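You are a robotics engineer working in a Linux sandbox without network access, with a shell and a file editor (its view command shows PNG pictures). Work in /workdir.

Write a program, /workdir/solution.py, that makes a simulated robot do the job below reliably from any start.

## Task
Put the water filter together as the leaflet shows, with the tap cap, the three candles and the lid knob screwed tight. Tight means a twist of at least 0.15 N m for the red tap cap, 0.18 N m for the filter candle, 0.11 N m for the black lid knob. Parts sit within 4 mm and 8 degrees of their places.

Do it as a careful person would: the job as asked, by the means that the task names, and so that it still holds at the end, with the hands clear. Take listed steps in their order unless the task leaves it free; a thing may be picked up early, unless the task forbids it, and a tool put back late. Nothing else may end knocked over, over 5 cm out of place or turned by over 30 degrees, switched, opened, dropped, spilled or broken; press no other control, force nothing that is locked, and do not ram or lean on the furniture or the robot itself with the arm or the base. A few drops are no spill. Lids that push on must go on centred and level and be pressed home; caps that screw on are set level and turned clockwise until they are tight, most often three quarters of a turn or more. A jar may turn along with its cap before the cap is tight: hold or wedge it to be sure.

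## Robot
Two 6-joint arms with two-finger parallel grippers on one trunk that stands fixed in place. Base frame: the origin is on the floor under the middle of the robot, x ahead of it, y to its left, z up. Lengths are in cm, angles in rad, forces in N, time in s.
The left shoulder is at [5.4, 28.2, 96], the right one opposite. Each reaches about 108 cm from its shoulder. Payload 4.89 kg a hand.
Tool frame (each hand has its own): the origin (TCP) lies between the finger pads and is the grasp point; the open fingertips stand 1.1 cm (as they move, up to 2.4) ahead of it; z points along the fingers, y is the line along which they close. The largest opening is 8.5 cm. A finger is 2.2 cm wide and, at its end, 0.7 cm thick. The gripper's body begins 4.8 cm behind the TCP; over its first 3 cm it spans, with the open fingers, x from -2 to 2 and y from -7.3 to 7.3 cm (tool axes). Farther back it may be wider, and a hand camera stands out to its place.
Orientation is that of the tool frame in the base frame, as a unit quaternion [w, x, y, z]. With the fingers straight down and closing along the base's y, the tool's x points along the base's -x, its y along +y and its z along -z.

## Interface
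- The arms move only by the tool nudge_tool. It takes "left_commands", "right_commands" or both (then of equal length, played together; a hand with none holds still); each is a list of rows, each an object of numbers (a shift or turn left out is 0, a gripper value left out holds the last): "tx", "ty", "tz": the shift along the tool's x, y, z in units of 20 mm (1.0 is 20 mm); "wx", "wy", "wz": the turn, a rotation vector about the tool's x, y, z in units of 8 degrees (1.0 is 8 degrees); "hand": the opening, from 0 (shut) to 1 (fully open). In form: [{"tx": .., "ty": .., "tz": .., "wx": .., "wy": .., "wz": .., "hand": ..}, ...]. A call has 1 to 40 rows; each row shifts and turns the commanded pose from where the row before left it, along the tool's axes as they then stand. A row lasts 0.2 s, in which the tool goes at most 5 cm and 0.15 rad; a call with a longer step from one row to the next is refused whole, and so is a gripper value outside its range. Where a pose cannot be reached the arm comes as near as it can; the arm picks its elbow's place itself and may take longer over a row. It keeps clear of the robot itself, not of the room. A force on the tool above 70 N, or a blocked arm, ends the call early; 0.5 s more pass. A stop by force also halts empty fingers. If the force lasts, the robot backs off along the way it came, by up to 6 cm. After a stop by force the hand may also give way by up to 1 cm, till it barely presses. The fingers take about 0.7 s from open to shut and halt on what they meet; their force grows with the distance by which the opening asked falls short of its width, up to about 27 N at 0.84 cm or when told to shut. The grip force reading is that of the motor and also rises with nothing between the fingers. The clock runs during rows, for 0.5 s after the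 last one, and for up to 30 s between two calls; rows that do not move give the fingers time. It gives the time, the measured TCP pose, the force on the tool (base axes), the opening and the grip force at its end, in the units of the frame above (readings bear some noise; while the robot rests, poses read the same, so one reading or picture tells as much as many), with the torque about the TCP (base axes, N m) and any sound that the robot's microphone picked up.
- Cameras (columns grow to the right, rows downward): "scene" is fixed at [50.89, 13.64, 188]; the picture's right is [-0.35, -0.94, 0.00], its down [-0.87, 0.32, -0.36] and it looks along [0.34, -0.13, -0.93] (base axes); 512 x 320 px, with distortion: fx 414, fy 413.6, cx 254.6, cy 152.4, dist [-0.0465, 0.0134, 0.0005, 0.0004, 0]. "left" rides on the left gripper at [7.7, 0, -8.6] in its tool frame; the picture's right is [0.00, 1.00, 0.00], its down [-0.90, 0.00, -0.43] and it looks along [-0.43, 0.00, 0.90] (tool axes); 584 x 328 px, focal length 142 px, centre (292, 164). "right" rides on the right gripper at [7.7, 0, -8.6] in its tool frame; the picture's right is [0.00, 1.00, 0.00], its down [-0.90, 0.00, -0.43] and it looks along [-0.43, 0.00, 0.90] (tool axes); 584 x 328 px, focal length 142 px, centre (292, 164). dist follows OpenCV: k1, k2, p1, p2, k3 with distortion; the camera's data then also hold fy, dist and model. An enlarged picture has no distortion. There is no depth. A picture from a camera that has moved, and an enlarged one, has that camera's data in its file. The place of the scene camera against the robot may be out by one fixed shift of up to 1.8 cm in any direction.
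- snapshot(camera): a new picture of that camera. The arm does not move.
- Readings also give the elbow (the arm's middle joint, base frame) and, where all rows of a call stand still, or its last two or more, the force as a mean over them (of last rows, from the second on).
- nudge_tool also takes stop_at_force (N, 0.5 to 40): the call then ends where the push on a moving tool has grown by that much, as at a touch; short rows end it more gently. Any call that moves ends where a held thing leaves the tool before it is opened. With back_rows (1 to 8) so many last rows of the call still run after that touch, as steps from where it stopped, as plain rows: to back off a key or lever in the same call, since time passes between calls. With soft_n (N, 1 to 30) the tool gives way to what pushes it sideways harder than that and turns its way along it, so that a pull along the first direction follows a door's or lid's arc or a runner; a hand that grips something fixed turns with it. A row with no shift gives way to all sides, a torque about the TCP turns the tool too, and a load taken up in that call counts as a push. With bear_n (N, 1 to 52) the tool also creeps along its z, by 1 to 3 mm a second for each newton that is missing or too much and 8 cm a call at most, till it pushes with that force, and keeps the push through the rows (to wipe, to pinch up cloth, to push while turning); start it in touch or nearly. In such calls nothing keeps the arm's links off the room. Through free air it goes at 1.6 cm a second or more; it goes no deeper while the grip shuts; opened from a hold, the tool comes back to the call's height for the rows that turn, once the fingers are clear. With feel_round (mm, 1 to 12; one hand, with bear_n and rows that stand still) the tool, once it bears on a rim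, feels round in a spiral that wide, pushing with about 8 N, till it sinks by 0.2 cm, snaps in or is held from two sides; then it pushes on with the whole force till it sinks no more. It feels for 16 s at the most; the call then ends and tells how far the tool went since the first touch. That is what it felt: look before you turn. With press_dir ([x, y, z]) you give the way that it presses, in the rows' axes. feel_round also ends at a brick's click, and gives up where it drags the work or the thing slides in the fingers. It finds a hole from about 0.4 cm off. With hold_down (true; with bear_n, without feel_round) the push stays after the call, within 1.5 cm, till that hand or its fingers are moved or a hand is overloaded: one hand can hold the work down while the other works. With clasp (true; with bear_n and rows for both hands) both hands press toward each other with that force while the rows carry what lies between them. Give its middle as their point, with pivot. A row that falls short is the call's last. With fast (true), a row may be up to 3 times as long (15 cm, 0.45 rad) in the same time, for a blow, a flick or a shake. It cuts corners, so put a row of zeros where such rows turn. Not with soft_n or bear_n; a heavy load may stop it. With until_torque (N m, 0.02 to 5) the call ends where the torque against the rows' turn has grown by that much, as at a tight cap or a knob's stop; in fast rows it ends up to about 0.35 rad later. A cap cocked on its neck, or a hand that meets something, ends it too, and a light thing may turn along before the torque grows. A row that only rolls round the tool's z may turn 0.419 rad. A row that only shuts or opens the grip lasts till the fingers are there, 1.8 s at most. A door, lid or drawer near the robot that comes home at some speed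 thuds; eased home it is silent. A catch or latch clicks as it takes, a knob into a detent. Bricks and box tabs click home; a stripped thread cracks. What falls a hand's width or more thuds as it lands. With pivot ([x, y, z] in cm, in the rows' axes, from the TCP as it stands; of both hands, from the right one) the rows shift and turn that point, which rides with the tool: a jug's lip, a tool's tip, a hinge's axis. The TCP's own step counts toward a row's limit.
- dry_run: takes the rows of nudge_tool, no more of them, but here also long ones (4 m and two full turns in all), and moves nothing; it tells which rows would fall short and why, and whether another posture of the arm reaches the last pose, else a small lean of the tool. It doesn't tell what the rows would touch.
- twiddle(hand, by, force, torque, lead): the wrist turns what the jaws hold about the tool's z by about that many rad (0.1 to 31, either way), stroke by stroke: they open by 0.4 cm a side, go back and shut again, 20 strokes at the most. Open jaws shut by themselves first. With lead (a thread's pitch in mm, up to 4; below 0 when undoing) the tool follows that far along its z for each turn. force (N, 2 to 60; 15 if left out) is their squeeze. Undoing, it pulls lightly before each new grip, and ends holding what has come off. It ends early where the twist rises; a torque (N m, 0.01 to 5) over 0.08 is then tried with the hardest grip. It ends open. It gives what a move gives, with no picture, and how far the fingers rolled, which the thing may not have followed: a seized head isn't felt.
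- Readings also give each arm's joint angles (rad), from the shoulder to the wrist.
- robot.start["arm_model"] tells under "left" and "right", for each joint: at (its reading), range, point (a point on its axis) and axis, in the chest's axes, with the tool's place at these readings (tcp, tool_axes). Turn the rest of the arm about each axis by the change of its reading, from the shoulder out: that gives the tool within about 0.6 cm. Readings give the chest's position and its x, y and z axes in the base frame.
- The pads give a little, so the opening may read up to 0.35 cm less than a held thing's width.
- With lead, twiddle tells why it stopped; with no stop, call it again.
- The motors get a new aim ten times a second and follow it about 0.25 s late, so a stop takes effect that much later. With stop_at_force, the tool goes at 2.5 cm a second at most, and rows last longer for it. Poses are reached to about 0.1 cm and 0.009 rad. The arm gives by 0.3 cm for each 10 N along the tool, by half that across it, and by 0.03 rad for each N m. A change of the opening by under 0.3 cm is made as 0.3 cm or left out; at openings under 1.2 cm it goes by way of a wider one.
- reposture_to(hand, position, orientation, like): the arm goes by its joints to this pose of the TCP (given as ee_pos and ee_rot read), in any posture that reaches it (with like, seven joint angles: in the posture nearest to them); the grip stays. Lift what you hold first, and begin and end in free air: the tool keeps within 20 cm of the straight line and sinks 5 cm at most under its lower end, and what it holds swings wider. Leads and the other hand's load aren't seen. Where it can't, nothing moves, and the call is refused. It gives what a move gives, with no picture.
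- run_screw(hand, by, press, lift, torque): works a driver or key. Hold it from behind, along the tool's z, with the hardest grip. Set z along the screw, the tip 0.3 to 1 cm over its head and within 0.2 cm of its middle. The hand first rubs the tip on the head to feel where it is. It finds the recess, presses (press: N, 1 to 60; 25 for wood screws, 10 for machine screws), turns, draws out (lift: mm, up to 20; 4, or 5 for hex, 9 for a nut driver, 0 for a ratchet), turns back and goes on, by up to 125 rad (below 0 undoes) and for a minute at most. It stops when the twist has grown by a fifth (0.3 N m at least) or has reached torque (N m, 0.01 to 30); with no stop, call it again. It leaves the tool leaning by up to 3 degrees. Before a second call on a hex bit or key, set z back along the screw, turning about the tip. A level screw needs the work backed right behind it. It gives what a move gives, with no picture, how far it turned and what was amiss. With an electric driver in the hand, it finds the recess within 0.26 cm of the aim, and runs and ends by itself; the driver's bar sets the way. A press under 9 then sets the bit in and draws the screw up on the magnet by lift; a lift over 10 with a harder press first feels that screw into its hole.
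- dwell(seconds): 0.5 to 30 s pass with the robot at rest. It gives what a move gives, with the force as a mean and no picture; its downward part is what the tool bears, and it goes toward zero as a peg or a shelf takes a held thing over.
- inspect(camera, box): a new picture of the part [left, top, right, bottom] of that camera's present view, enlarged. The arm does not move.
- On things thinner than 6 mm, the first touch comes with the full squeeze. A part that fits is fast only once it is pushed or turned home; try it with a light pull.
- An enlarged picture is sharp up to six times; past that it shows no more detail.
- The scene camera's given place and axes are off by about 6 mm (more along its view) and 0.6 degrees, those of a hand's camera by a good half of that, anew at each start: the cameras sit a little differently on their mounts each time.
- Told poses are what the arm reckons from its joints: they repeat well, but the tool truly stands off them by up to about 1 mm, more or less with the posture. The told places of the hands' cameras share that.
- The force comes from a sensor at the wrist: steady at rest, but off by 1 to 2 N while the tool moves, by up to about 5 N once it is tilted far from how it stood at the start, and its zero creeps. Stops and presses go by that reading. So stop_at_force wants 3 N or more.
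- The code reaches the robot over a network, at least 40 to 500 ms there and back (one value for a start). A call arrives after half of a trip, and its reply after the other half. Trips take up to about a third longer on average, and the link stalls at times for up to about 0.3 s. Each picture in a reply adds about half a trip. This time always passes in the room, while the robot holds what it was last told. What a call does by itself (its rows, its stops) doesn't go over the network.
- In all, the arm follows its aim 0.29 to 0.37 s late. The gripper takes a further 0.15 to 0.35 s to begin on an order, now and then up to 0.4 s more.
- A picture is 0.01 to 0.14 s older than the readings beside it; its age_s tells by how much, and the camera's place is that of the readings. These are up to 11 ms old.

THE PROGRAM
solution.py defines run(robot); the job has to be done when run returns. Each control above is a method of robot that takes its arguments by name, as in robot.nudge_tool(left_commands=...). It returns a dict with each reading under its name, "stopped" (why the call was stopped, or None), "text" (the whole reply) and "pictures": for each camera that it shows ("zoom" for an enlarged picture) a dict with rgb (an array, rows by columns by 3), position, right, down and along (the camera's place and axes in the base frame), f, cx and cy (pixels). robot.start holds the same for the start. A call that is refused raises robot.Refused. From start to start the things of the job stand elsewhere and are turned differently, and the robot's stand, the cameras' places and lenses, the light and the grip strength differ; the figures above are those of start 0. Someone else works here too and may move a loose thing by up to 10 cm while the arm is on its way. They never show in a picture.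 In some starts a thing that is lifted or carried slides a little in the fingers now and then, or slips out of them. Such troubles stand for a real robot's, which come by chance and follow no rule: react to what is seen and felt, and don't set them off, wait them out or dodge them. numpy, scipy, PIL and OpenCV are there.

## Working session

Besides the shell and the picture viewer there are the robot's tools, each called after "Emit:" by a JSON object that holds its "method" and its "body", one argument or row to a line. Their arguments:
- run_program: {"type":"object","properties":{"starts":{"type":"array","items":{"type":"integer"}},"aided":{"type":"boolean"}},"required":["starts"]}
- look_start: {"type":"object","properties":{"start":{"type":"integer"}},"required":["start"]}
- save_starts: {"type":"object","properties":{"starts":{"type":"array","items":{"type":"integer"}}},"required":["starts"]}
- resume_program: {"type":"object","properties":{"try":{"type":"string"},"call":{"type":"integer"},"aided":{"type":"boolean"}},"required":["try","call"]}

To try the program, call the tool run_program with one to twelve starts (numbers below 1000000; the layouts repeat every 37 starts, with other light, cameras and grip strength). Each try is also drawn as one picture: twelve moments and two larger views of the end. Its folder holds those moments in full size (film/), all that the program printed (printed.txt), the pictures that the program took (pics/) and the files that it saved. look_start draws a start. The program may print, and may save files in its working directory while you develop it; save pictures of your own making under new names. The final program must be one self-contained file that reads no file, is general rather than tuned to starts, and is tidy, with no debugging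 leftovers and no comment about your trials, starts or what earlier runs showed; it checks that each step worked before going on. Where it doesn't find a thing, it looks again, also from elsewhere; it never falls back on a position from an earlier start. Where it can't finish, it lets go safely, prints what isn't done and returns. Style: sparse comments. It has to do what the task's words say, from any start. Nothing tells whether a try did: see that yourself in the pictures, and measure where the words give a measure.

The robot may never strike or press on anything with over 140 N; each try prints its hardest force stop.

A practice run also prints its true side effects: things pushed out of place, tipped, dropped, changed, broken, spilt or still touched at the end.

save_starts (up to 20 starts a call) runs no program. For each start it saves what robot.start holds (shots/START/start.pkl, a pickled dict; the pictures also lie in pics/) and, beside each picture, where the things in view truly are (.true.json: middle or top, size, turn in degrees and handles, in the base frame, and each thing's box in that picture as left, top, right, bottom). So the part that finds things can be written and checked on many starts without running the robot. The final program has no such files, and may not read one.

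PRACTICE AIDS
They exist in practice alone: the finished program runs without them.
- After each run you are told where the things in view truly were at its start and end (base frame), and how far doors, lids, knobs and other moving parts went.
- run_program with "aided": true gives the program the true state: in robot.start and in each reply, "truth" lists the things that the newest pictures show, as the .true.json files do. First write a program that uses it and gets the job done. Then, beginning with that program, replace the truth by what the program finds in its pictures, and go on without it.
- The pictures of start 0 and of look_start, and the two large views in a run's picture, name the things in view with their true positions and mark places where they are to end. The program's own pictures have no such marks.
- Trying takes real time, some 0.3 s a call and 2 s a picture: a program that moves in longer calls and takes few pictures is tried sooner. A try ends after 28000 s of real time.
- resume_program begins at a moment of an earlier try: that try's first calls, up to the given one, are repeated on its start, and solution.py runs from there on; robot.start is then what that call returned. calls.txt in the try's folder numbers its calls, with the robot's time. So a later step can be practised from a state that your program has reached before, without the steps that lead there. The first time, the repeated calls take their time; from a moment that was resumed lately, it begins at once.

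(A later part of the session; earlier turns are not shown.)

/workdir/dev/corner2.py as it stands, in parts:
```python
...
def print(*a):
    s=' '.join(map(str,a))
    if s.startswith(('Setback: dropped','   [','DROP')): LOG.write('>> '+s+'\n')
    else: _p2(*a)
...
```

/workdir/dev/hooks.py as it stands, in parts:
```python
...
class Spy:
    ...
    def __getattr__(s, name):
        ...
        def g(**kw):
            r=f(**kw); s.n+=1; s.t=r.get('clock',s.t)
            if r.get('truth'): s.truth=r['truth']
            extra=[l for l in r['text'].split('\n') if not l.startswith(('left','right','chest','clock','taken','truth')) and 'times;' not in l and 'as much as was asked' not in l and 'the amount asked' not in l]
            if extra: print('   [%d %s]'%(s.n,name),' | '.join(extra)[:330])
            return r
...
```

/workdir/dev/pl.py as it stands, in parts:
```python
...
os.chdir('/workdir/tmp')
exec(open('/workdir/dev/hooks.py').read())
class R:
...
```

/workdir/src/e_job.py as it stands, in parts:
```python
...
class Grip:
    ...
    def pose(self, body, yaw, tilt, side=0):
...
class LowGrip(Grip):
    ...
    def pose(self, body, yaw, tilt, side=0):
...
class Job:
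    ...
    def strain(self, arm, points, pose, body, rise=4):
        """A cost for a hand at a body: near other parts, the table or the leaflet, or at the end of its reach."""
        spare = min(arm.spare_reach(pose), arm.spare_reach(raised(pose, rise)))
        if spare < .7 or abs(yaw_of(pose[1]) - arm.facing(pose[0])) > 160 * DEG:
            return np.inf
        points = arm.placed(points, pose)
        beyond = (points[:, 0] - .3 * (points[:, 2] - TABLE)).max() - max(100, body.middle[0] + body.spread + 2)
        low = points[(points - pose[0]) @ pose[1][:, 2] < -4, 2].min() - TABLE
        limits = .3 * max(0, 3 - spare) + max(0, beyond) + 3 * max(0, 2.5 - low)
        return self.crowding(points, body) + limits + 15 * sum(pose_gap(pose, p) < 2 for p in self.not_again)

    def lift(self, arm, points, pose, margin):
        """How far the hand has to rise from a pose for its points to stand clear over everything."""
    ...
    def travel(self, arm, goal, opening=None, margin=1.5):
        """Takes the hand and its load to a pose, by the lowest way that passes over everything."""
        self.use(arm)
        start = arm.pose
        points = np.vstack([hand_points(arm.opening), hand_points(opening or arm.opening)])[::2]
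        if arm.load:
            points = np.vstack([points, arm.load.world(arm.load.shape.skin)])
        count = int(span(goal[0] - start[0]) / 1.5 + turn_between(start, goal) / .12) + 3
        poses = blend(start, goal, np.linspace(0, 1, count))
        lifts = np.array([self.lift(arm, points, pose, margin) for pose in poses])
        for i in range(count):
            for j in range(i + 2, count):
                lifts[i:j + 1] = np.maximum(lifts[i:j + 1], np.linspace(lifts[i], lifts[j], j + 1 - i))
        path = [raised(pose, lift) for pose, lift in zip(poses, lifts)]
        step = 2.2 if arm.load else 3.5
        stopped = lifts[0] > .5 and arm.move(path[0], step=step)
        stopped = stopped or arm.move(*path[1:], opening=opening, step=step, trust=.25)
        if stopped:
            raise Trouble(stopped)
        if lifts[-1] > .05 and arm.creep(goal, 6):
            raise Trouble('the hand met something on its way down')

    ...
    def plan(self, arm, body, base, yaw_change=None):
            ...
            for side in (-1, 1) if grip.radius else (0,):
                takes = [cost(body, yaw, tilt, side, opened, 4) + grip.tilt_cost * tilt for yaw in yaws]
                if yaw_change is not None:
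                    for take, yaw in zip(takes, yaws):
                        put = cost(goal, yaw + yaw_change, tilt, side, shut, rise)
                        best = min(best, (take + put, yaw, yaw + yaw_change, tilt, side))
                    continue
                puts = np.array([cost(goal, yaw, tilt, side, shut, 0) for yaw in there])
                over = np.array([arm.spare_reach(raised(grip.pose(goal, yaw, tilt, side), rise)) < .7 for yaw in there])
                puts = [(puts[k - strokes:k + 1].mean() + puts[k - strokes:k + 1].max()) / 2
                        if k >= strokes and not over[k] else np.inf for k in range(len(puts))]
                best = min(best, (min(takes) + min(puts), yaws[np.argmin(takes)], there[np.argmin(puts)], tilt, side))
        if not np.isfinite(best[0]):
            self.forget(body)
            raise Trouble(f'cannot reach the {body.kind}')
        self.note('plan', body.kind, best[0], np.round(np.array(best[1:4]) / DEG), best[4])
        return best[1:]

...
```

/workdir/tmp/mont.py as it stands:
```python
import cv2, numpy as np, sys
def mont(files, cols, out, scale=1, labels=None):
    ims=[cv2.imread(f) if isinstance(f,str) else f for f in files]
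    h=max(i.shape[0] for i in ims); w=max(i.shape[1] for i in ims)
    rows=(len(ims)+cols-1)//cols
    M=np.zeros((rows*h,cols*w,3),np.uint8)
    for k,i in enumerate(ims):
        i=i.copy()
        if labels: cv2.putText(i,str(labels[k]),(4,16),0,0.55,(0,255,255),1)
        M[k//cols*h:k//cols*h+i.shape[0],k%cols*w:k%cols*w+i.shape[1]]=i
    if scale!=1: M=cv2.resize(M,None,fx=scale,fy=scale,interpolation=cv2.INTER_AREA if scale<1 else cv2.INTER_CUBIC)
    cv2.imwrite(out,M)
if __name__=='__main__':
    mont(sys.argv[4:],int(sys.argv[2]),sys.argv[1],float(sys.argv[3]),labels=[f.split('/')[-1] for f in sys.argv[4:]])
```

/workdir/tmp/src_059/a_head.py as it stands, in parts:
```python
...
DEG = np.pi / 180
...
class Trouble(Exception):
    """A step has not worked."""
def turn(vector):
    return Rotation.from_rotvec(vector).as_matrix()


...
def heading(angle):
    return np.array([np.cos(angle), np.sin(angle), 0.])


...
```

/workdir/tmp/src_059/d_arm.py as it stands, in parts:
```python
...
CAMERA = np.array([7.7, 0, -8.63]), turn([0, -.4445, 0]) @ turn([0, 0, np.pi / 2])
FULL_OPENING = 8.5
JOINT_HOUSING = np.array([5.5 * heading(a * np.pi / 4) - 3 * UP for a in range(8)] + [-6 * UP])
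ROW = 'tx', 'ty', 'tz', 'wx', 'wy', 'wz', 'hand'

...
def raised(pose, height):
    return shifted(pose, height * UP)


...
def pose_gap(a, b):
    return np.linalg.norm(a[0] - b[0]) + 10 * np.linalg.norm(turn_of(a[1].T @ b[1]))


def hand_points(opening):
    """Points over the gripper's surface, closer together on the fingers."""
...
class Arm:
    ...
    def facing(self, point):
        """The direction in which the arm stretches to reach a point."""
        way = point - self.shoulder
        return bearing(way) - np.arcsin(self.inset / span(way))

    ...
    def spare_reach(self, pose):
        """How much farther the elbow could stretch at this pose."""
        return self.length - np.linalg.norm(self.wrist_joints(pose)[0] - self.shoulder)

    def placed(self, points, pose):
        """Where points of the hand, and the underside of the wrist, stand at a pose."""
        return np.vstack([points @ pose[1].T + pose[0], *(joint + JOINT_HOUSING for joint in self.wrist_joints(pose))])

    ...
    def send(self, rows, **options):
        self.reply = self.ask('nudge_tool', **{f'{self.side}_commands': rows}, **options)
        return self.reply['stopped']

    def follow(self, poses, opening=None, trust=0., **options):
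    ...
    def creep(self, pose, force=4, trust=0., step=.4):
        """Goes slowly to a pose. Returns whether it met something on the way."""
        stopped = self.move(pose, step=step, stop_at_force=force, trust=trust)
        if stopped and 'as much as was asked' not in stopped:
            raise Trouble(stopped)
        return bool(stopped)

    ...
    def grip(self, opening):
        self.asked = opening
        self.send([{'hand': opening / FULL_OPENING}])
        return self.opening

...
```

Emit:
{"method": "run_program", "body": {
  "starts": [8,14,19,7,27,0]
}}

```text
start 8: the program ran to its end; ended at 1459 s after 747 calls; force stops 0; side effects: none; picture: runs/062_start8/film.png
truly, at the start (base frame, cm): steel lower tank middle [86.2, -3.3, 80.2], turned -88.0 degrees; orange valve pin middle [71.0, 0.1, 75.7], turned -70.0 degrees; mineral cartridge middle [68.1, -24.0, 77.4], turned -89.0 degrees; candle plate middle [100.0, 17.1, 75.6], turned -64.0 degrees; black washer middle [99.9, 33.8, 75.5], turned -90.0 degrees; black washer middle [93.4, 33.7, 75.5], turned -90.0 degrees; black washer middle [86.9, 33.7, 75.5], turned -90.0 degrees; yellow sealing ring middle [73.8, 38.3, 74.4], turned -94.0 degrees; clear upper tank middle [77.2, -42.4, 79.0], turned -84.0 degrees; blue sieve middle [93.6, -22.2, 74.9], turned -96.0 degrees; steel lid middle [78.2, 15.6, 76.1], turned -100.0 degrees; red tap cap middle [69.8, -16.2, 75.5], turned -118.0 degrees; filter candle middle [68.3, -4.7, 77.6], turned -102.0 degrees; filter candle middle [80.3, -17.7, 77.6], turned -85.0 degrees; filter candle middle [72.3, -30.3, 77.6], turned -94.0 degrees; black lid knob middle [90.7, -36.2, 75.2], turned -123.0 degrees
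truly, at the end (base frame, cm): steel lower tank middle [80.8, -7.1, 80.2], turned -92.0 degrees; orange valve pin middle [71.3, -6.8, 80.3], turned -167.0 degrees; mineral cartridge middle [83.4, -7.1, 80.8], turned -78.0 degrees; candle plate middle [83.2, -7.0, 87.3], turned -93.0 degrees; black washer middle [81.4, -3.5, 87.2], turned -150.0 degrees; black washer middle [81.1, -10.4, 87.2], turned 166.0 degrees; black washer middle [87.1, -7.2, 87.2], turned -90.0 degrees; yellow sealing ring middle [83.3, -7.1, 87.4], turned 173.0 degrees; clear upper tank middle [82.2, -5.1, 93.2], turned -62.0 degrees; blue sieve middle [92.9, -21.9, 74.9], turned -90.0 degrees; steel lid middle [78.2, 15.6, 76.1], turned -100.0 degrees; red tap cap middle [71.4, -6.8, 81.0], turned 169.0 degrees; filter candle middle [87.2, -7.2, 91.1], turned -33.0 degrees; filter candle middle [81.0, -10.4, 91.1], turned -100.0 degrees; filter candle middle [81.4, -3.5, 91.1], turned -9.0 degrees; black lid knob middle [90.7, -36.2, 75.2], turned -123.0 degrees
slid by [9.5 0.  0. ] to [98.06 -3.42 74.  ] right
pushed away to [98.06 -3.42 74.  ]
slid by [-12.   0.   0.] to [88.58 -4.93 74.  ] right
Setback: the sieve does not go into its seat.
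Setback: the sieve does not go into its seat.
Setback: the sieve does not go into its seat.
Setback: the sieve does not go into its seat.
Setback: the sieve does not go into its seat.
While putting the sieve back: the hand met something on its way down.
Stopped: the sieve does not go into its seat. Not done: sieve, lid, knob.
real 1947 cpu 85

start 14: the program ran to its end; ended at 1725 s after 700 calls; force stops 0; side effects: none; picture: runs/062_start14/film.png
truly, at the start (base frame, cm): steel lower tank middle [86.5, -1.7, 80.2], turned -89.0 degrees; orange valve pin middle [61.6, -4.4, 75.7], turned -79.0 degrees; mineral cartridge middle [66.9, -28.6, 77.4], turned -96.0 degrees; candle plate middle [94.0, 19.2, 75.6], turned -100.0 degrees; black washer middle [102.8, 35.3, 75.5], turned -85.0 degrees; black washer middle [96.3, 34.7, 75.5], turned -85.0 degrees; black washer middle [89.9, 34.1, 75.5], turned -85.0 degrees; yellow sealing ring middle [72.5, 38.1, 74.4], turned -76.0 degrees; clear upper tank middle [73.3, -47.0, 79.0], turned -120.0 degrees; blue sieve middle [91.5, -23.3, 74.9], turned -86.0 degrees; steel lid middle [74.3, 17.7, 76.1], turned -87.0 degrees; red tap cap middle [68.2, -5.1, 75.5], turned -109.0 degrees; filter candle middle [79.0, -14.2, 77.6], turned -122.0 degrees; filter candle middle [78.8, -22.4, 77.6], turned -118.0 degrees; filter candle middle [78.8, -31.0, 77.6], turned -85.0 degrees; black lid knob middle [95.6, -36.5, 75.2], turned -96.0 degrees
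truly, at the end (base frame, cm): steel lower tank middle [84.4, -1.7, 80.2], turned -88.0 degrees; orange valve pin middle [75.0, -2.0, 80.3], turned -84.0 degrees; mineral cartridge middle [87.0, -1.5, 80.8], turned -78.0 degrees; candle plate middle [87.0, -1.6, 87.3], turned -90.0 degrees; black washer middle [85.0, 1.9, 87.2], turned -155.0 degrees; black washer middle [85.0, -5.0, 87.2], turned 171.0 degrees; black washer middle [91.0, -1.6, 87.2], turned -96.0 degrees; yellow sealing ring middle [87.0, -1.6, 87.4], turned -174.0 degrees; clear upper tank middle [86.9, -1.6, 92.9], turned -146.0 degrees; blue sieve middle [86.8, -1.6, 97.4], turned -78.0 degrees; steel lid middle [86.8, -1.7, 99.7], turned -115.0 degrees; red tap cap middle [75.0, -2.1, 81.0], turned -122.0 degrees; filter candle middle [85.0, -5.0, 91.1], turned -78.0 degrees; filter candle middle [91.0, -1.6, 91.1], turned -67.0 degrees; filter candle middle [85.0, 1.9, 91.1], turned -20.0 degrees; black lid knob middle [86.8, -1.7, 101.7], turned -29.0 degrees
slid by [ 8.93 -3.25  0.  ] to [97.15 -4.87 74.  ] right
pushed away to [97.15 -4.87 74.  ]
slid by [-10.34   3.76   0.  ] to [87.09 -1.36 74.  ] right
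The filter is put together.
real 2554 cpu 58

start 19: the program ran to its end; ended at 1576 s after 702 calls; force stops 0; side effects: none; picture: runs/062_start19/film.png
truly, at the start (base frame, cm): steel lower tank middle [85.7, -3.4, 80.2], turned -93.0 degrees; orange valve pin middle [70.3, -13.1, 75.7], turned -90.0 degrees; mineral cartridge middle [68.6, -26.0, 77.4], turned -108.0 degrees; candle plate middle [95.0, 17.9, 75.6], turned -115.0 degrees; black washer middle [106.9, 34.9, 75.5], turned -85.0 degrees; black washer middle [100.4, 34.3, 75.5], turned -85.0 degrees; black washer middle [94.0, 33.7, 75.5], turned -85.0 degrees; yellow sealing ring middle [70.5, 40.3, 74.4], turned -105.0 degrees; clear upper tank middle [70.2, -44.2, 79.0], turned -105.0 degrees; blue sieve middle [95.6, -21.7, 74.9], turned -94.0 degrees; steel lid middle [71.8, 15.9, 76.1], turned -79.0 degrees; red tap cap middle [71.3, -8.5, 75.5], turned -85.0 degrees; filter candle middle [79.4, -15.8, 77.6], turned -94.0 degrees; filter candle middle [77.1, -22.9, 77.6], turned -79.0 degrees; filter candle middle [83.6, -28.0, 77.6], turned -89.0 degrees; black lid knob middle [83.7, -36.1, 75.2], turned -70.0 degrees
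truly, at the end (base frame, cm): steel lower tank middle [85.2, 0.2, 80.2], turned -88.0 degrees; orange valve pin middle [75.8, -0.1, 80.3], turned -111.0 degrees; mineral cartridge middle [87.8, 0.3, 80.8], turned -87.0 degrees; candle plate middle [87.9, 0.3, 87.3], turned -88.0 degrees; black washer middle [85.7, 3.7, 87.2], turned -152.0 degrees; black washer middle [85.9, -3.2, 87.2], turned 173.0 degrees; black washer middle [91.8, 0.4, 87.2], turned -92.0 degrees; yellow sealing ring middle [87.8, 0.3, 87.4], turned 156.0 degrees; clear upper tank middle [87.8, 0.2, 92.9], turned -94.0 degrees; blue sieve middle [87.7, 0.2, 97.4], turned -73.0 degrees; steel lid middle [87.5, 0.2, 99.7], turned -101.0 degrees; red tap cap middle [75.8, -0.1, 81.0], turned -87.0 degrees; filter candle middle [85.8, 3.7, 91.1], turned -44.0 degrees; filter candle middle [91.9, 0.4, 91.1], turned -24.0 degrees; filter candle middle [86.0, -3.2, 91.1], turned -27.0 degrees; black lid knob middle [87.5, 0.2, 101.7], turned -1.0 degrees
slid by [8.93 3.25 0.  ] to [96.73 -0.3  74.  ] right
pushed away to [96.73 -0.3  74.  ]
slid by [-10.   0.   0.] to [87.74  0.4  74.  ] left
The filter is put together.
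real 2340 cpu 57

start 7: the program ran to its end; ended at 1575 s after 713 calls; force stops 0; side effects: none; picture: runs/062_start7/film.png
truly, at the start (base frame, cm): steel lower tank middle [85.3, -3.0, 80.2], turned -96.0 degrees; orange valve pin middle [71.7, -14.5, 75.7], turned -98.0 degrees; mineral cartridge middle [65.2, -26.4, 77.4], turned -124.0 degrees; candle plate middle [94.6, 17.8, 75.6], turned -98.0 degrees; black washer middle [107.7, 32.2, 75.5], turned -105.0 degrees; black washer middle [101.4, 33.9, 75.5], turned -105.0 degrees; black washer middle [95.1, 35.5, 75.5], turned -105.0 degrees; yellow sealing ring middle [74.5, 38.6, 74.4], turned -109.0 degrees; clear upper tank middle [81.4, -48.5, 79.0], turned -98.0 degrees; blue sieve middle [96.5, -24.3, 74.9], turned -92.0 degrees; steel lid middle [69.6, 17.6, 76.1], turned -89.0 degrees; red tap cap middle [70.8, -5.9, 75.5], turned -90.0 degrees; filter candle middle [77.6, -15.9, 77.6], turned -88.0 degrees; filter candle middle [73.5, -25.2, 77.6], turned -82.0 degrees; filter candle middle [82.1, -32.4, 77.6], turned -88.0 degrees; black lid knob middle [87.9, -36.0, 75.2], turned -67.0 degrees
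truly, at the end (base frame, cm): steel lower tank middle [84.5, -1.8, 80.2], turned -97.0 degrees; orange valve pin middle [75.2, -0.6, 80.3], turned -87.0 degrees; mineral cartridge middle [87.1, -2.0, 80.8], turned -108.0 degrees; candle plate middle [87.1, -2.1, 87.3], turned -98.0 degrees; black washer middle [84.6, -5.3, 87.2], turned 161.0 degrees; black washer middle [85.7, 1.6, 87.2], turned -4.0 degrees; black washer middle [91.1, -2.7, 87.2], turned -97.0 degrees; yellow sealing ring middle [87.0, -2.1, 87.4], turned 152.0 degrees; clear upper tank middle [87.1, -2.1, 92.9], turned -125.0 degrees; blue sieve middle [87.0, -2.2, 97.4], turned -83.0 degrees; steel lid middle [87.0, -2.2, 99.7], turned -108.0 degrees; red tap cap middle [75.2, -0.6, 81.0], turned -113.0 degrees; filter candle middle [85.6, 1.6, 91.1], turned -41.0 degrees; filter candle middle [91.1, -2.7, 91.1], turned -32.0 degrees; filter candle middle [84.6, -5.2, 91.1], turned -32.0 degrees; black lid knob middle [87.0, -2.2, 101.7], turned -2.0 degrees
slid by [ 7.79 -4.5   0.  ] to [95.21 -8.06 74.  ] right
pushed away to [95.21 -8.06 74.  ]
slid by [-8.43  7.07  0.  ] to [87.37 -1.93 74.  ] right
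   [263 nudge_tool] heard: thud | stopped in row 12 (left hand): the held thing left the tool; the commanded pose is now the measured one
Setback: stopped in row 12 (left hand): the held thing left the tool; the commanded pose is now the measured one.
The filter is put together.
real 2471 cpu 71

start 27: the program ran to its end; ended at 1482 s after 667 calls; force stops 0; side effects: none; picture: runs/062_start27/film.png
truly, at the start (base frame, cm): steel lower tank middle [86.5, -3.6, 80.2], turned -89.0 degrees; orange valve pin middle [67.4, -15.1, 75.7], turned -73.0 degrees; mineral cartridge middle [73.2, -30.5, 77.4], turned -78.0 degrees; candle plate middle [93.7, 17.5, 75.6], turned -71.0 degrees; black washer middle [98.9, 37.7, 75.5], turned -82.0 degrees; black washer middle [92.5, 36.8, 75.5], turned -82.0 degrees; black washer middle [86.0, 35.9, 75.5], turned -82.0 degrees; yellow sealing ring middle [68.7, 37.0, 74.4], turned -90.0 degrees; clear upper tank middle [79.4, -48.4, 79.0], turned -99.0 degrees; blue sieve middle [94.8, -21.5, 74.9], turned -90.0 degrees; steel lid middle [70.3, 15.0, 76.1], turned -82.0 degrees; red tap cap middle [68.4, -5.3, 75.5], turned -102.0 degrees; filter candle middle [78.4, -17.1, 77.6], turned -78.0 degrees; filter candle middle [83.5, -24.1, 77.6], turned -92.0 degrees; filter candle middle [66.6, -23.8, 77.6], turned -77.0 degrees; black lid knob middle [94.4, -38.0, 75.2], turned -79.0 degrees
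truly, at the end (base frame, cm): steel lower tank middle [78.2, -1.5, 80.2], turned -94.0 degrees; orange valve pin middle [68.7, -0.8, 80.3], turned -81.0 degrees; mineral cartridge middle [80.7, -1.7, 80.8], turned -65.0 degrees; candle plate middle [80.8, -1.7, 87.3], turned -91.0 degrees; black washer middle [78.9, 1.8, 87.2], turned -149.0 degrees; black washer middle [78.7, -5.1, 87.2], turned 147.0 degrees; black washer middle [84.8, -1.8, 87.2], turned -89.0 degrees; yellow sealing ring middle [80.8, -1.7, 87.4], turned -122.0 degrees; clear upper tank middle [80.8, -1.8, 92.9], turned -75.0 degrees; blue sieve middle [80.7, -1.9, 97.4], turned -82.0 degrees; steel lid middle [80.6, -1.9, 99.7], turned -96.0 degrees; red tap cap middle [68.8, -0.9, 81.0], turned -144.0 degrees; filter candle middle [78.9, 1.8, 91.1], turned -40.0 degrees; filter candle middle [78.8, -5.1, 91.1], turned -41.0 degrees; filter candle middle [84.8, -1.7, 91.1], turned -28.0 degrees; black lid knob middle [80.6, -1.9, 101.7], turned -8.0 degrees
Setback: the tank is not where it was.
The filter is put together.
real 2108 cpu 52

start 0: the program ran to its end; ended at 1677 s after 692 calls; force stops 0; side effects: none; picture: runs/062_start0/film.png
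truly, at the start (base frame, cm): steel lower tank middle [85.5, -2.3, 80.2], turned -93.0 degrees; orange valve pin middle [68.8, -12.5, 75.7], turned -77.0 degrees; mineral cartridge middle [70.5, -31.2, 77.4], turned -113.0 degrees; candle plate middle [93.1, 17.5, 75.6], turned -85.0 degrees; black washer middle [105.7, 37.7, 75.5], turned -69.0 degrees; black washer middle [99.6, 35.4, 75.5], turned -69.0 degrees; black washer middle [93.5, 33.1, 75.5], turned -69.0 degrees; yellow sealing ring middle [73.3, 41.2, 74.4], turned -98.0 degrees; clear upper tank middle [75.5, -43.8, 79.0], turned -91.0 degrees; blue sieve middle [95.6, -20.2, 74.9], turned -90.0 degrees; steel lid middle [70.0, 17.1, 76.1], turned -87.0 degrees; red tap cap middle [66.9, -21.1, 75.5], turned -102.0 degrees; filter candle middle [73.8, -15.4, 77.6], turned -83.0 degrees; filter candle middle [82.9, -22.4, 77.6], turned -122.0 degrees; filter candle middle [75.5, -23.9, 77.6], turned -96.0 degrees; black lid knob middle [80.1, -32.7, 75.2], turned -90.0 degrees
truly, at the end (base frame, cm): steel lower tank middle [84.0, -1.2, 80.2], turned -89.0 degrees; orange valve pin middle [74.7, -1.4, 80.3], turned -55.0 degrees; mineral cartridge middle [86.6, -1.1, 80.8], turned -69.0 degrees; candle plate middle [86.7, -1.1, 87.3], turned -89.0 degrees; black washer middle [84.6, 2.3, 87.2], turned -147.0 degrees; black washer middle [84.7, -4.6, 87.2], turned 169.0 degrees; black washer middle [90.7, -1.1, 87.2], turned -96.0 degrees; yellow sealing ring middle [86.6, -1.1, 87.4], turned 172.0 degrees; clear upper tank middle [86.6, -1.2, 92.9], turned -120.0 degrees; blue sieve middle [86.5, -1.1, 97.4], turned -69.0 degrees; steel lid middle [86.6, -1.2, 99.7], turned -112.0 degrees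; red tap cap middle [74.6, -1.3, 81.0], turned -84.0 degrees; filter candle middle [90.7, -1.1, 91.1], turned -40.0 degrees; filter candle middle [84.7, -4.6, 91.1], turned -76.0 degrees; filter candle middle [84.6, 2.3, 91.1], turned -44.0 degrees; black lid knob middle [86.6, -1.2, 101.7], turned -23.0 degrees
slid by [ 9.46 -0.83  0.  ] to [96.52 -3.18 74.  ] right
pushed away to [96.52 -3.18 74.  ]
slid by [-9.85  1.74  0.  ] to [86.48 -1.01 74.  ] left
The filter is put together.
real 2494 cpu 58
```

```bash
cd /workdir && grep -n "step\|filter\|slid\|Setback\|seated" runs/062_start8/log.txt | cut -c1-170 | head -70
```

```text
33:30 filter tank [88.46 -3.3  74.  ] [(0.63, array([88.58, -3.25, 74.  ])), (0.14, array([79.76,  9.03, 74.  ])), (0.11, array([91.39, 11.84, 74.  ])), (0.09, array([83.
35:== step 0 pin call 32 t 71
36:32 slide [9.5 0.  0. ] 1.23 -20.00 20.00 -1
47:41 slid [ 9.4  -0.24  0.44] [-4.9 -1.1 -4.6]
48:46 filter tank [98.31 -3.45 74.  ] [(0.57, array([98.03, -3.42, 74.  ])), (0.2, array([103.16,  -3.72,  74.  ])), (0.16, array([105.24,  -3.78,  74.  ])), (0.16, array
50:>> slid by [9.5 0.  0. ] to [98.06 -3.42 74.  ] right
53:52 filter tank [88.61 -3.26 74.  ] [(0.62, array([98.07, -3.44, 74.  ])), (0.21, array([103.37,  -1.2 ,  74.  ])), (0.19, array([103.37,  -4.01,  74.  ])), (0.18, arra
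56:57 slide [-12.   0.   0.] 1.24 -20.00 20.00 -1
64:66 slid [-11.37  -0.39   1.38] [ 7.7 -5.4  3.4]
65:71 filter tank [86.9  -3.86 74.  ] [(0.58, array([88.52, -4.94, 74.  ])), (0.13, array([92.98, 10.85, 74.  ])), (0.12, array([93.2 , -3.82, 74.  ])), (0.09, array([86.
67:>> slid by [-12.   0.   0.] to [88.58 -4.93 74.  ] right
69:77 filter tank [88.58 -4.93 74.  ] [(0.83, array([83.39, -7.22, 74.  ])), (0.25, array([79.95, -4.75, 74.  ])), (0.22, array([79.63, -9.75, 74.  ])), (0.19, array([78.
84:103 seated pin [ 0.08 -0.03 -0.03] 0.00
85:== step 1 cap call 103 t 177
129:183 seated cap [-0.02  0.17 -0.01] 0.00
130:== step 2 cartridge call 183 t 366
145:213 seated cartridge [-0.02 -0.07 -0.06] 1.06
146:== step 3 plate call 213 t 414
163:238 seated plate [ 0.04 -0.02 -0.01] 0.15
165:== step 4 washer call 241 t 454
183:265 seated washer [-0.04 -0.04 -0.03] 0.00
184:== step 5 washer call 265 t 486
200:288 seated washer [ 0.05  0.02 -0.02] 0.00
201:== step 6 washer call 288 t 517
215:310 seated washer [-0.03 -0.03 -0.02] 0.00
216:== step 7 candle call 310 t 549
256:388 seated candle [-0.02 -0.24 -0.01] 0.00
257:== step 8 candle call 388 t 732
299:465 seated candle [-0.   -0.04  0.01] 0.00
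300:== step 9 candle call 465 t 912
340:543 seated candle [0.09 0.09 0.01] 0.00
341:== step 10 ring call 543 t 1099
354:566 seated ring [ 0.03 -0.04 -0.06] 1.07
355:== step 11 upper tank call 566 t 1140
369:588 seated upper tank [-0.01 -0.07 -0.06] 0.60
370:== step 12 sieve call 588 t 1179
382:>> Setback: the sieve does not go into its seat.
399:>> Setback: the sieve does not go into its seat.
415:>> Setback: the sieve does not go into its seat.
431:>> Setback: the sieve does not go into its seat.
447:>> Setback: the sieve does not go into its seat.
```

```bash
cd /workdir && awk '/== step 10/,/Setback/' runs/062_start8/log.txt | grep -v around | cut -c1-200 | head -70
```

```text
== step 10 ring call 543 t 1099
546 measure plate [83.47 -7.14 85.7 ] lean 0.0 0.79 0.82 [0.34 0.02 0.  ]
546 plan ring 6.18 [  8. -84.   0.] -1
549 measure ring [73.86 38.37 74.  ] lean 0.0 0.95 0.80 [-0.1   0.01 -0.  ]
553 measure ring [73.83 38.37 74.  ] lean 0.0 0.93 0.72 [-0.03  0.   -0.  ]
554 width 0.81 24.2
556 load ring [73.85 38.36 75.49] lean 0.2 0.90 0.65 [ 0.02 -0.01  0.02]
558 load ring [83.5  -7.15 96.12] lean 0.4 0.90 0.64 [-0.02 -0.01  0.02]
560 measure plate [83.45 -7.14 85.7 ] lean 0.0 0.79 0.47 [-0.02  0.    0.  ]
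562 over [0.01 0.04 2.11]
563 down 4 [0.03 0.03 1.37]
566 measure ring [83.48 -7.18 86.94] lean 1.1 0.95 0.41 [ 0.   -0.07 -0.06]
566 seated ring [ 0.03 -0.04 -0.06] 1.07
== step 11 upper tank call 566 t 1140
569 measure plate [83.46 -7.12 85.7 ] lean 0.0 0.82 0.56 [ 0.01  0.02 -0.  ]
569 plan upper tank 0.00 [-11.  15.   0.] -1
572 measure upper tank [ 77.25 -42.38  74.  ] lean 0.0 0.53 0.90 [ 0.26 -0.1  -0.  ]
575 measure upper tank [ 77.31 -42.39  74.  ] lean 0.0 0.46 0.82 [ 0.06 -0.02 -0.  ]
576 width 0.37 19.9
578 load upper tank [ 77.28 -42.56  75.33] lean 0.7 0.54 0.76 [-0.01 -0.05  0.11]
580 load upper tank [83.57 -7.16 96.06] lean 0.3 0.52 0.76 [ 0.02 -0.05  0.01]
582 measure plate [83.39 -7.12 85.7 ] lean 0.0 0.62 0.67 [-0.07 -0.   -0.  ]
584 over [-0.    0.02  1.25]
585 down 4 [-0.07 -0.05  0.02]
588 measure upper tank [83.38 -7.19 87.82] lean 0.6 0.62 0.57 [ 0.05 -0.01 -0.06]
588 seated upper tank [-0.01 -0.07 -0.06] 0.60
== step 12 sieve call 588 t 1179
590 measure upper tank [83.35 -7.24 87.88] lean 0.0 0.55 0.83 [-0.04 -0.12 -0.  ]
590 plan sieve 0.22 [ 4. 15.  0.] 0
593 measure sieve [ 93.62 -22.16  74.  ] lean 0.0 0.87 0.81 [ 0.04  0.02 -0.  ]
596 measure sieve [ 93.68 -22.17  74.  ] lean 0.0 0.85 0.61 [ 0.06 -0.01 -0.  ]
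597 width 1.55 23.8
599 load sieve [ 93.68 -22.19  75.43] lean 0.6 0.83 0.61 [-0.01  0.01 -0.  ]
601 load sieve [ 92.65 -20.91  93.36] lean 0.3 0.85 0.61 [ 0. -0.  0.]
603 load sieve [ 91.69 -19.53  94.08] lean 0.4 0.84 0.61 [-0. -0.  0.]
605 load sieve [ 91.66 -19.46  94.17] lean 1.8 0.83 0.61 [ 0.02  0.01 -0.01]
607 load sieve [ 91.59 -19.41  94.14] lean 3.2 0.83 0.63 [0.02 0.01 0.  ]
>> Setback: the sieve does not go into its seat.
```

```bash
cd /workdir && sed -n '56,70p;382,400p' runs/062_start8/log.txt | grep -v around | cut -c1-200; awk '$1>=594 && $1<=612' runs/062_start8/calls.txt; cat runs/062_start8/printed.txt | cut -c1-300; python3 tmp/mont.py tmp/m.png 2 1 runs/062_start8/v599_load_sieve.jpg runs/062_start8/v601_load_sieve.jpg runs/062_start8/v603_load_sieve.jpg runs/062_start8/v607_load_sieve.jpg
```

```text
57 slide [-12.   0.   0.] 1.24 -20.00 20.00 -1
60 measure tank [98.19 -3.45 74.  ] lean 0.0 0.71 0.95 [ 0.04 -0.2   0.  ]
63 measure tank [98.26 -3.44 74.  ] lean 0.0 0.58 0.83 [0.07 0.02 0.  ]
64 width 0.37 20.5
66 slid [-11.37  -0.39   1.38] [ 7.7 -5.4  3.4]
71 filter tank [86.9  -3.86 74.  ] [(0.58, array([88.52, -4.94, 74.  ])), (0.13, array([92.98, 10.85, 74.  ])), (0.12, array([93.2 , -3.82, 74.  ])), (0.09, array([86.37, -0.58, 74.  ]))]
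72 measure tank [88.58 -4.93 74.  ] lean 0.0 0.71 1.00 [ 0.06  0.01 -0.  ]
>> slid by [-12.   0.   0.] to [88.58 -4.93 74.  ] right
75 measure tap [76.56 -4.77 78.1 ] lean 0.0 0.07 1.00 [ 0.   -0.03 -0.  ]
77 filter tank [88.58 -4.93 74.  ] [(0.83, array([83.39, -7.22, 74.  ])), (0.25, array([79.95, -4.75, 74.  ])), (0.22, array([79.63, -9.75, 74.  ])), (0.19, array([78.95, -8.86, 74.  ]))]
79 measure tank [83.42 -7.2  74.  ] lean 0.0 0.70 1.00 [ 0.03  0.01 -0.  ]
>> Setback: the sieve does not go into its seat.
617 sightings sieve [(0.94, array([ 93.12, -22.21,  74.89]), 0), (0.92, array([ 93.17, -22.21,  74.89]), 0), (0.16, array([82.46, -7.65, 87.89]), 0), (0.14, array([82.63, -7.52, 87.89]), 0), (0.11, ar
621 examine sieve [ 93.48 -22.21  74.  ] lean 0.0 0.81 [ 93.48 -22.21  74.89]
621 examine2 sieve [ 93.48 -22.21  74.  ] lean 0.0
623 measure upper tank [83.09 -6.93 87.88] lean 0.0 0.58 0.80 [-0.26  0.31 -0.  ]
623 plan sieve 0.16 [ 4. 15.  0.] 0
626 measure sieve [ 93.57 -22.19  74.  ] lean 0.0 0.87 0.81 [ 0.09  0.02 -0.  ]
629 measure sieve [ 93.6  -22.16  74.  ] lean 0.0 0.84 0.61 [ 0.03  0.03 -0.  ]
630 width 1.55 24.4
632 load sieve [ 93.62 -22.14  75.43] lean 0.4 0.85 0.61 [-0.    0.01  0.05]
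634 load sieve [ 92.43 -20.64  93.59] lean 0.3 0.85 0.61 [-0. -0.  0.]
636 load sieve [ 91.63 -19.52  94.17] lean 1.1 0.83 0.61 [ 0.01  0.   -0.  ]
638 load sieve [ 91.58 -19.39  94.26] lean 2.7 0.83 0.62 [0.02 0.01 0.  ]
640 load sieve [ 91.45 -19.27  94.32] lean 4.5 0.81 0.63 [ 0.03  0.01 -0.  ]
>> Setback: the sieve does not go into its seat.
594 1187.3 s nudge_tool
595 1189.6 s nudge_tool
596 1189.7 s inspect
597 1191.1 s nudge_tool
598 1193.1 s nudge_tool
599 1193.1 s inspect
600 1196.0 s nudge_tool
601 1196.1 s inspect
602 1198.3 s nudge_tool
603 1198.3 s inspect
604 1199.6 s nudge_tool
605 1199.7 s inspect
606 1201.1 s nudge_tool
607 1201.2 s inspect
608 1202.5 s nudge_tool
609 1203.9 s nudge_tool
610 1207.6 s nudge_tool
611 1208.7 s nudge_tool
612 1211.2 s nudge_tool
slid by [9.5 0.  0. ] to [98.06 -3.42 74.  ] right
pushed away to [98.06 -3.42 74.  ]
slid by [-12.   0.   0.] to [88.58 -4.93 74.  ] right
Setback: the sieve does not go into its seat.
Setback: the sieve does not go into its seat.
Setback: the sieve does not go into its seat.
Setback: the sieve does not go into its seat.
Setback: the sieve does not go into its seat.
While putting the sieve back: the hand met something on its way down.
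Stopped: the sieve does not go into its seat. Not done: sieve, lid, knob.
real 1947 cpu 85
```

View /workdir/runs/062_start8/film.png

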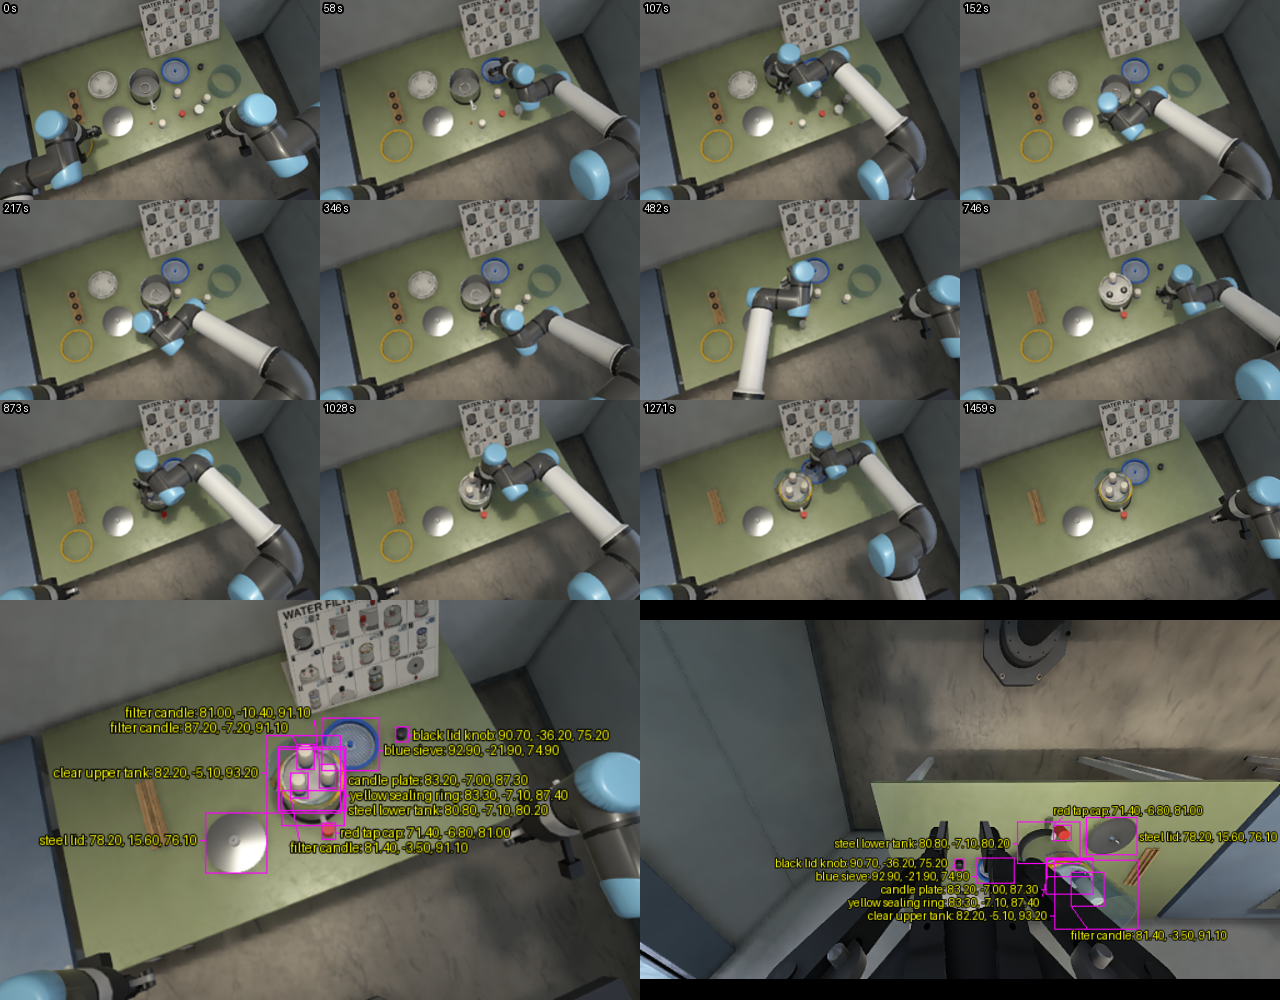

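```bash
cd /workdir && cat > solution.py <<'E'
def run(robot):
    print(robot.start['text']); print('STOPPED', robot.start['stopped'])
E
echo ok
```

```text
ok
```

Emit:
{"method": "resume_program", "body": {
  "try": "062_start8",
  "call": 600
}}

```text
start 8: the program ran to its end; ended at 1196 s after 0 calls; force stops 0; side effects: wf sieve is still touched; picture: runs/063_start8/film.png
truly, at the start (base frame, cm): steel lower tank middle [86.2, -3.3, 80.2], turned -88.0 degrees; orange valve pin middle [71.0, 0.1, 75.7], turned -70.0 degrees; mineral cartridge middle [68.1, -24.0, 77.4], turned -89.0 degrees; candle plate middle [100.0, 17.1, 75.6], turned -64.0 degrees; black washer middle [99.9, 33.8, 75.5], turned -90.0 degrees; black washer middle [93.4, 33.7, 75.5], turned -90.0 degrees; black washer middle [86.9, 33.7, 75.5], turned -90.0 degrees; yellow sealing ring middle [73.8, 38.3, 74.4], turned -94.0 degrees; clear upper tank middle [77.2, -42.4, 79.0], turned -84.0 degrees; blue sieve middle [93.6, -22.2, 74.9], turned -96.0 degrees; steel lid middle [78.2, 15.6, 76.1], turned -100.0 degrees; red tap cap middle [69.8, -16.2, 75.5], turned -118.0 degrees; filter candle middle [68.3, -4.7, 77.6], turned -102.0 degrees; filter candle middle [80.3, -17.7, 77.6], turned -85.0 degrees; filter candle middle [72.3, -30.3, 77.6], turned -94.0 degrees; black lid knob middle [90.7, -36.2, 75.2], turned -123.0 degrees
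truly, at the end (base frame, cm): steel lower tank middle [80.8, -7.1, 80.2], turned -92.0 degrees; orange valve pin middle [71.3, -6.8, 80.3], turned -167.0 degrees; mineral cartridge middle [83.4, -7.2, 80.8], turned -78.0 degrees; candle plate middle [83.4, -7.2, 87.3], turned -92.0 degrees; black washer middle [81.5, -3.6, 87.2], turned -149.0 degrees; black washer middle [81.4, -10.6, 87.2], turned 167.0 degrees; black washer middle [87.4, -7.3, 87.2], turned -89.0 degrees; yellow sealing ring middle [83.5, -7.2, 87.4], turned 175.0 degrees; clear upper tank middle [83.4, -7.3, 92.9], turned -58.0 degrees; blue sieve middle [92.6, -20.9, 94.3], turned -95.0 degrees; steel lid middle [78.2, 15.6, 76.1], turned -100.0 degrees; red tap cap middle [71.4, -6.8, 81.0], turned 169.0 degrees; filter candle middle [87.4, -7.3, 91.1], turned -31.0 degrees; filter candle middle [81.3, -10.6, 91.1], turned -99.0 degrees; filter candle middle [81.5, -3.6, 91.1], turned -8.0 degrees; black lid knob middle [90.7, -36.2, 75.2], turned -123.0 degrees
clock: 1196.0
left_ee_pos: [52.09, 35.69, 108.45]
left_ee_rot: [-0.002, 0.003, 1.0, 0.002]
left_contact_force: [-0.3, 0.5, -0.1]
left_ft_torque: [-0.06, -0.05, -0.01]
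left_opening: 1.61
left_finger_force: 0.0
left_joint angles: [-0.154, -0.098, 0.0, 1.812, 1.71, 1.574, -0.161]
left_elbow: [2.0, 40.72, 138.29]
right_ee_pos: [92.59, -20.92, 96.27]
right_ee_rot: [0.004, -0.044, 0.999, -0.001]
right_contact_force: [-0.5, 0.1, -1.3]
right_ft_torque: [0.0, -0.05, 0.0]
right_opening: 1.55
right_finger_force: 23.6
right_joint angles: [0.089, 1.251, 0.0, 0.035, 1.292, 1.573, 0.002]
right_elbow: [46.11, -37.69, 109.4]
right hand out of reach, approached as far as the arm can: row 10 (row 10: joint 3 at its end (1 is at the shoulder); short by 0.9 cm and 0.0 rad)
right joints allow a turn about the tool's z of: [2.967, -2.967]
chest position: [0.02, 0.01, 95.98]
chest axes: [[1.0, 0.0, 0.0], [0.0, 1.0, 0.0], [0.0, 0.0, 1.0]]
STOPPED None
```

```bash
cd /workdir && grep -H "slid \[" runs/062_start*/log.txt | cut -c1-140; python3 - <<'E'
p='src/d_arm.py'
s=open(p).read()
s=s.replace('''    def placed(self, points, pose):
''','''    def within_reach(self, pose):
        """The pose or, if that is too far, the same with the hand leaning outward."""
        axis = heading(self.facing(pose[0]) - np.pi / 2)
        leaning = ((pose[0], turn(angle * DEG * axis) @ pose[1]) for angle in range(0, 31, 3))
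        return next((near for near in leaning if self.spare_reach(near) >= SPARE), pose)

    def placed(self, points, pose):
''')
s=s.replace('''        return self.reply['stopped']
''','''        short = 'the arm does not reach that far' if 'hand out of reach' in self.reply['text'] else None
        return self.reply['stopped'] or short
''')
s=s.replace('''FULL_OPENING = 8.5
''','''FULL_OPENING = 8.5
SPARE = .7
''')
open(p,'w').write(s)
p='src/e_job.py'
s=open(p).read()
s=s.replace("if spare < .7 or abs(yaw_of","if spare < SPARE or abs(yaw_of")
s=s.replace("""                over = np.array([arm.spare_reach(raised(grip.pose(goal, yaw, tilt, side), rise)) < .7 for yaw in there])
""","""                over = [arm.spare_reach(raised(grip.pose(goal, yaw, tilt, side), rise)) < SPARE for yaw in there]
""")
s=s.replace("""        start = arm.pose
        points = np.vstack([hand_points(arm.opening)""","""        start, goal = arm.pose, arm.within_reach(goal)
        points = np.vstack([hand_points(arm.opening)""")
s=s.replace("""        path = [raised(pose, lift) for pose, lift in zip(poses, lifts)]
""","""        path = [arm.within_reach(raised(pose, lift)) for pose, lift in zip(poses, lifts)]
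        path = [raised(pose, self.lift(arm, points, pose, margin)) for pose in path]
""")
s=s.replace("""        if stopped:
            raise Trouble(stopped)
        if lifts[-1] > .05 and arm.creep(goal, 6):""","""        if stopped or pose_gap(arm.pose, path[-1]) > 2:
            raise Trouble(stopped or 'the hand has not come all the way')
        if pose_gap(path[-1], goal) > .05 and arm.creep(goal, 6):""")
open(p,'w').write(s)
p='dev/hooks.py'
s=open(p).read()
s=s.replace("if not l.startswith(('left','right','chest','clock','taken','truth')) and","if not l.startswith(('left_','right_','left joints allow','right joints allow','chest','clock','taken','truth')) and")
open(p,'w').write(s)
E
cat dev/off.py | head -20; sed -n '/def travel/,/def use/p' src/e_job.py
```

```text
runs/062_start0/log.txt:170 slid [ 9.27 -0.84  0.42] [-3.3 -0.4 -7.5]
runs/062_start0/log.txt:196 slid [-9.76  1.86  0.5 ] [  2.7   0.  -10.8]
runs/062_start14/log.txt:143 slid [ 8.77 -3.32  0.5 ] [-3.9  1.9 -8.5]
runs/062_start14/log.txt:168 slid [-10.28   3.55   0.19] [ 1.3 -0.9 -8.7]
runs/062_start19/log.txt:171 slid [8.74 3.04 0.43] [-3.7 -2.2 -7. ]
runs/062_start19/log.txt:197 slid [-9.67  0.16  0.49] [ 7.1  0.6 -0.8]
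runs/062_start7/log.txt:63 slid [ 7.68 -4.58  0.76] [-4.   0.2 -5.7]
runs/062_start7/log.txt:88 slid [-8.26  6.78  0.61] [ 2.7 -3.9 -3.5]
runs/062_start8/log.txt:41 slid [ 9.4  -0.24  0.44] [-4.9 -1.1 -4.6]
runs/062_start8/log.txt:66 slid [-11.37  -0.39   1.38] [ 7.7 -5.4  3.4]
import glob,pickle,sys
src=''.join(open(f).read() for f in sorted(glob.glob('/workdir/src/*.py')))
exec(src)
np.set_printoptions(precision=3,suppress=True,linewidth=200)
sys.path.insert(0,'/workdir/tmp')
from mont import mont
def load(path):
    pic,tool,op,mount,tc,bs=pickle.load(open(path,'rb'))
    v=View(pic,tool,op,mount,tc); bs=[Body(*b) for b in bs]
    return v,bs[0],bs[1:]
def draw(v,b,others=(),s=2,gamma=.6):
    im=cv2.resize((255*(v.rgb[...,::-1]/255.)**gamma).astype('u1'),None,fx=s,fy=s,interpolation=cv2.INTER_CUBIC)
    for bb in (b if isinstance(b,list) else [b]):
        for p in Outline(v,bb,others).pixels: cv2.circle(im,(int(((p[0]+.5)*s-.5)*16),int(((p[1]+.5)*s-.5)*16)),14,(255,0,255),-1,cv2.LINE_AA,4)
    return im
    def travel(self, arm, goal, opening=None, margin=1.5):
        """Takes the hand and its load to a pose, by the lowest way that passes over everything."""
        self.use(arm)
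        start, goal = arm.pose, arm.within_reach(goal)
        points = np.vstack([hand_points(arm.opening), hand_points(opening or arm.opening)])[::2]
        if arm.load:
            points = np.vstack([points, arm.load.world(arm.load.shape.skin)])
        count = int(span(goal[0] - start[0]) / 1.5 + turn_between(start, goal) / .12) + 3
        poses = blend(start, goal, np.linspace(0, 1, count))
        lifts = np.array([self.lift(arm, points, pose, margin) for pose in poses])
        for i in range(count):
            for j in range(i + 2, count):
                lifts[i:j + 1] = np.maximum(lifts[i:j + 1], np.linspace(lifts[i], lifts[j], j + 1 - i))
        path = [arm.within_reach(raised(pose, lift)) for pose, lift in zip(poses, lifts)]
        path = [raised(pose, self.lift(arm, points, pose, margin)) for pose in path]
        step = 2.2 if arm.load else 3.5
        stopped = lifts[0] > .5 and arm.move(path[0], step=step)
        stopped = stopped or arm.move(*path[1:], opening=opening, step=step, trust=.25)
        if stopped or pose_gap(arm.pose, path[-1]) > 2:
            raise Trouble(stopped or 'the hand has not come all the way')
        if pose_gap(path[-1], goal) > .05 and arm.creep(goal, 6):
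            raise Trouble('the hand met something on its way down')

    def use(self, arm):
```

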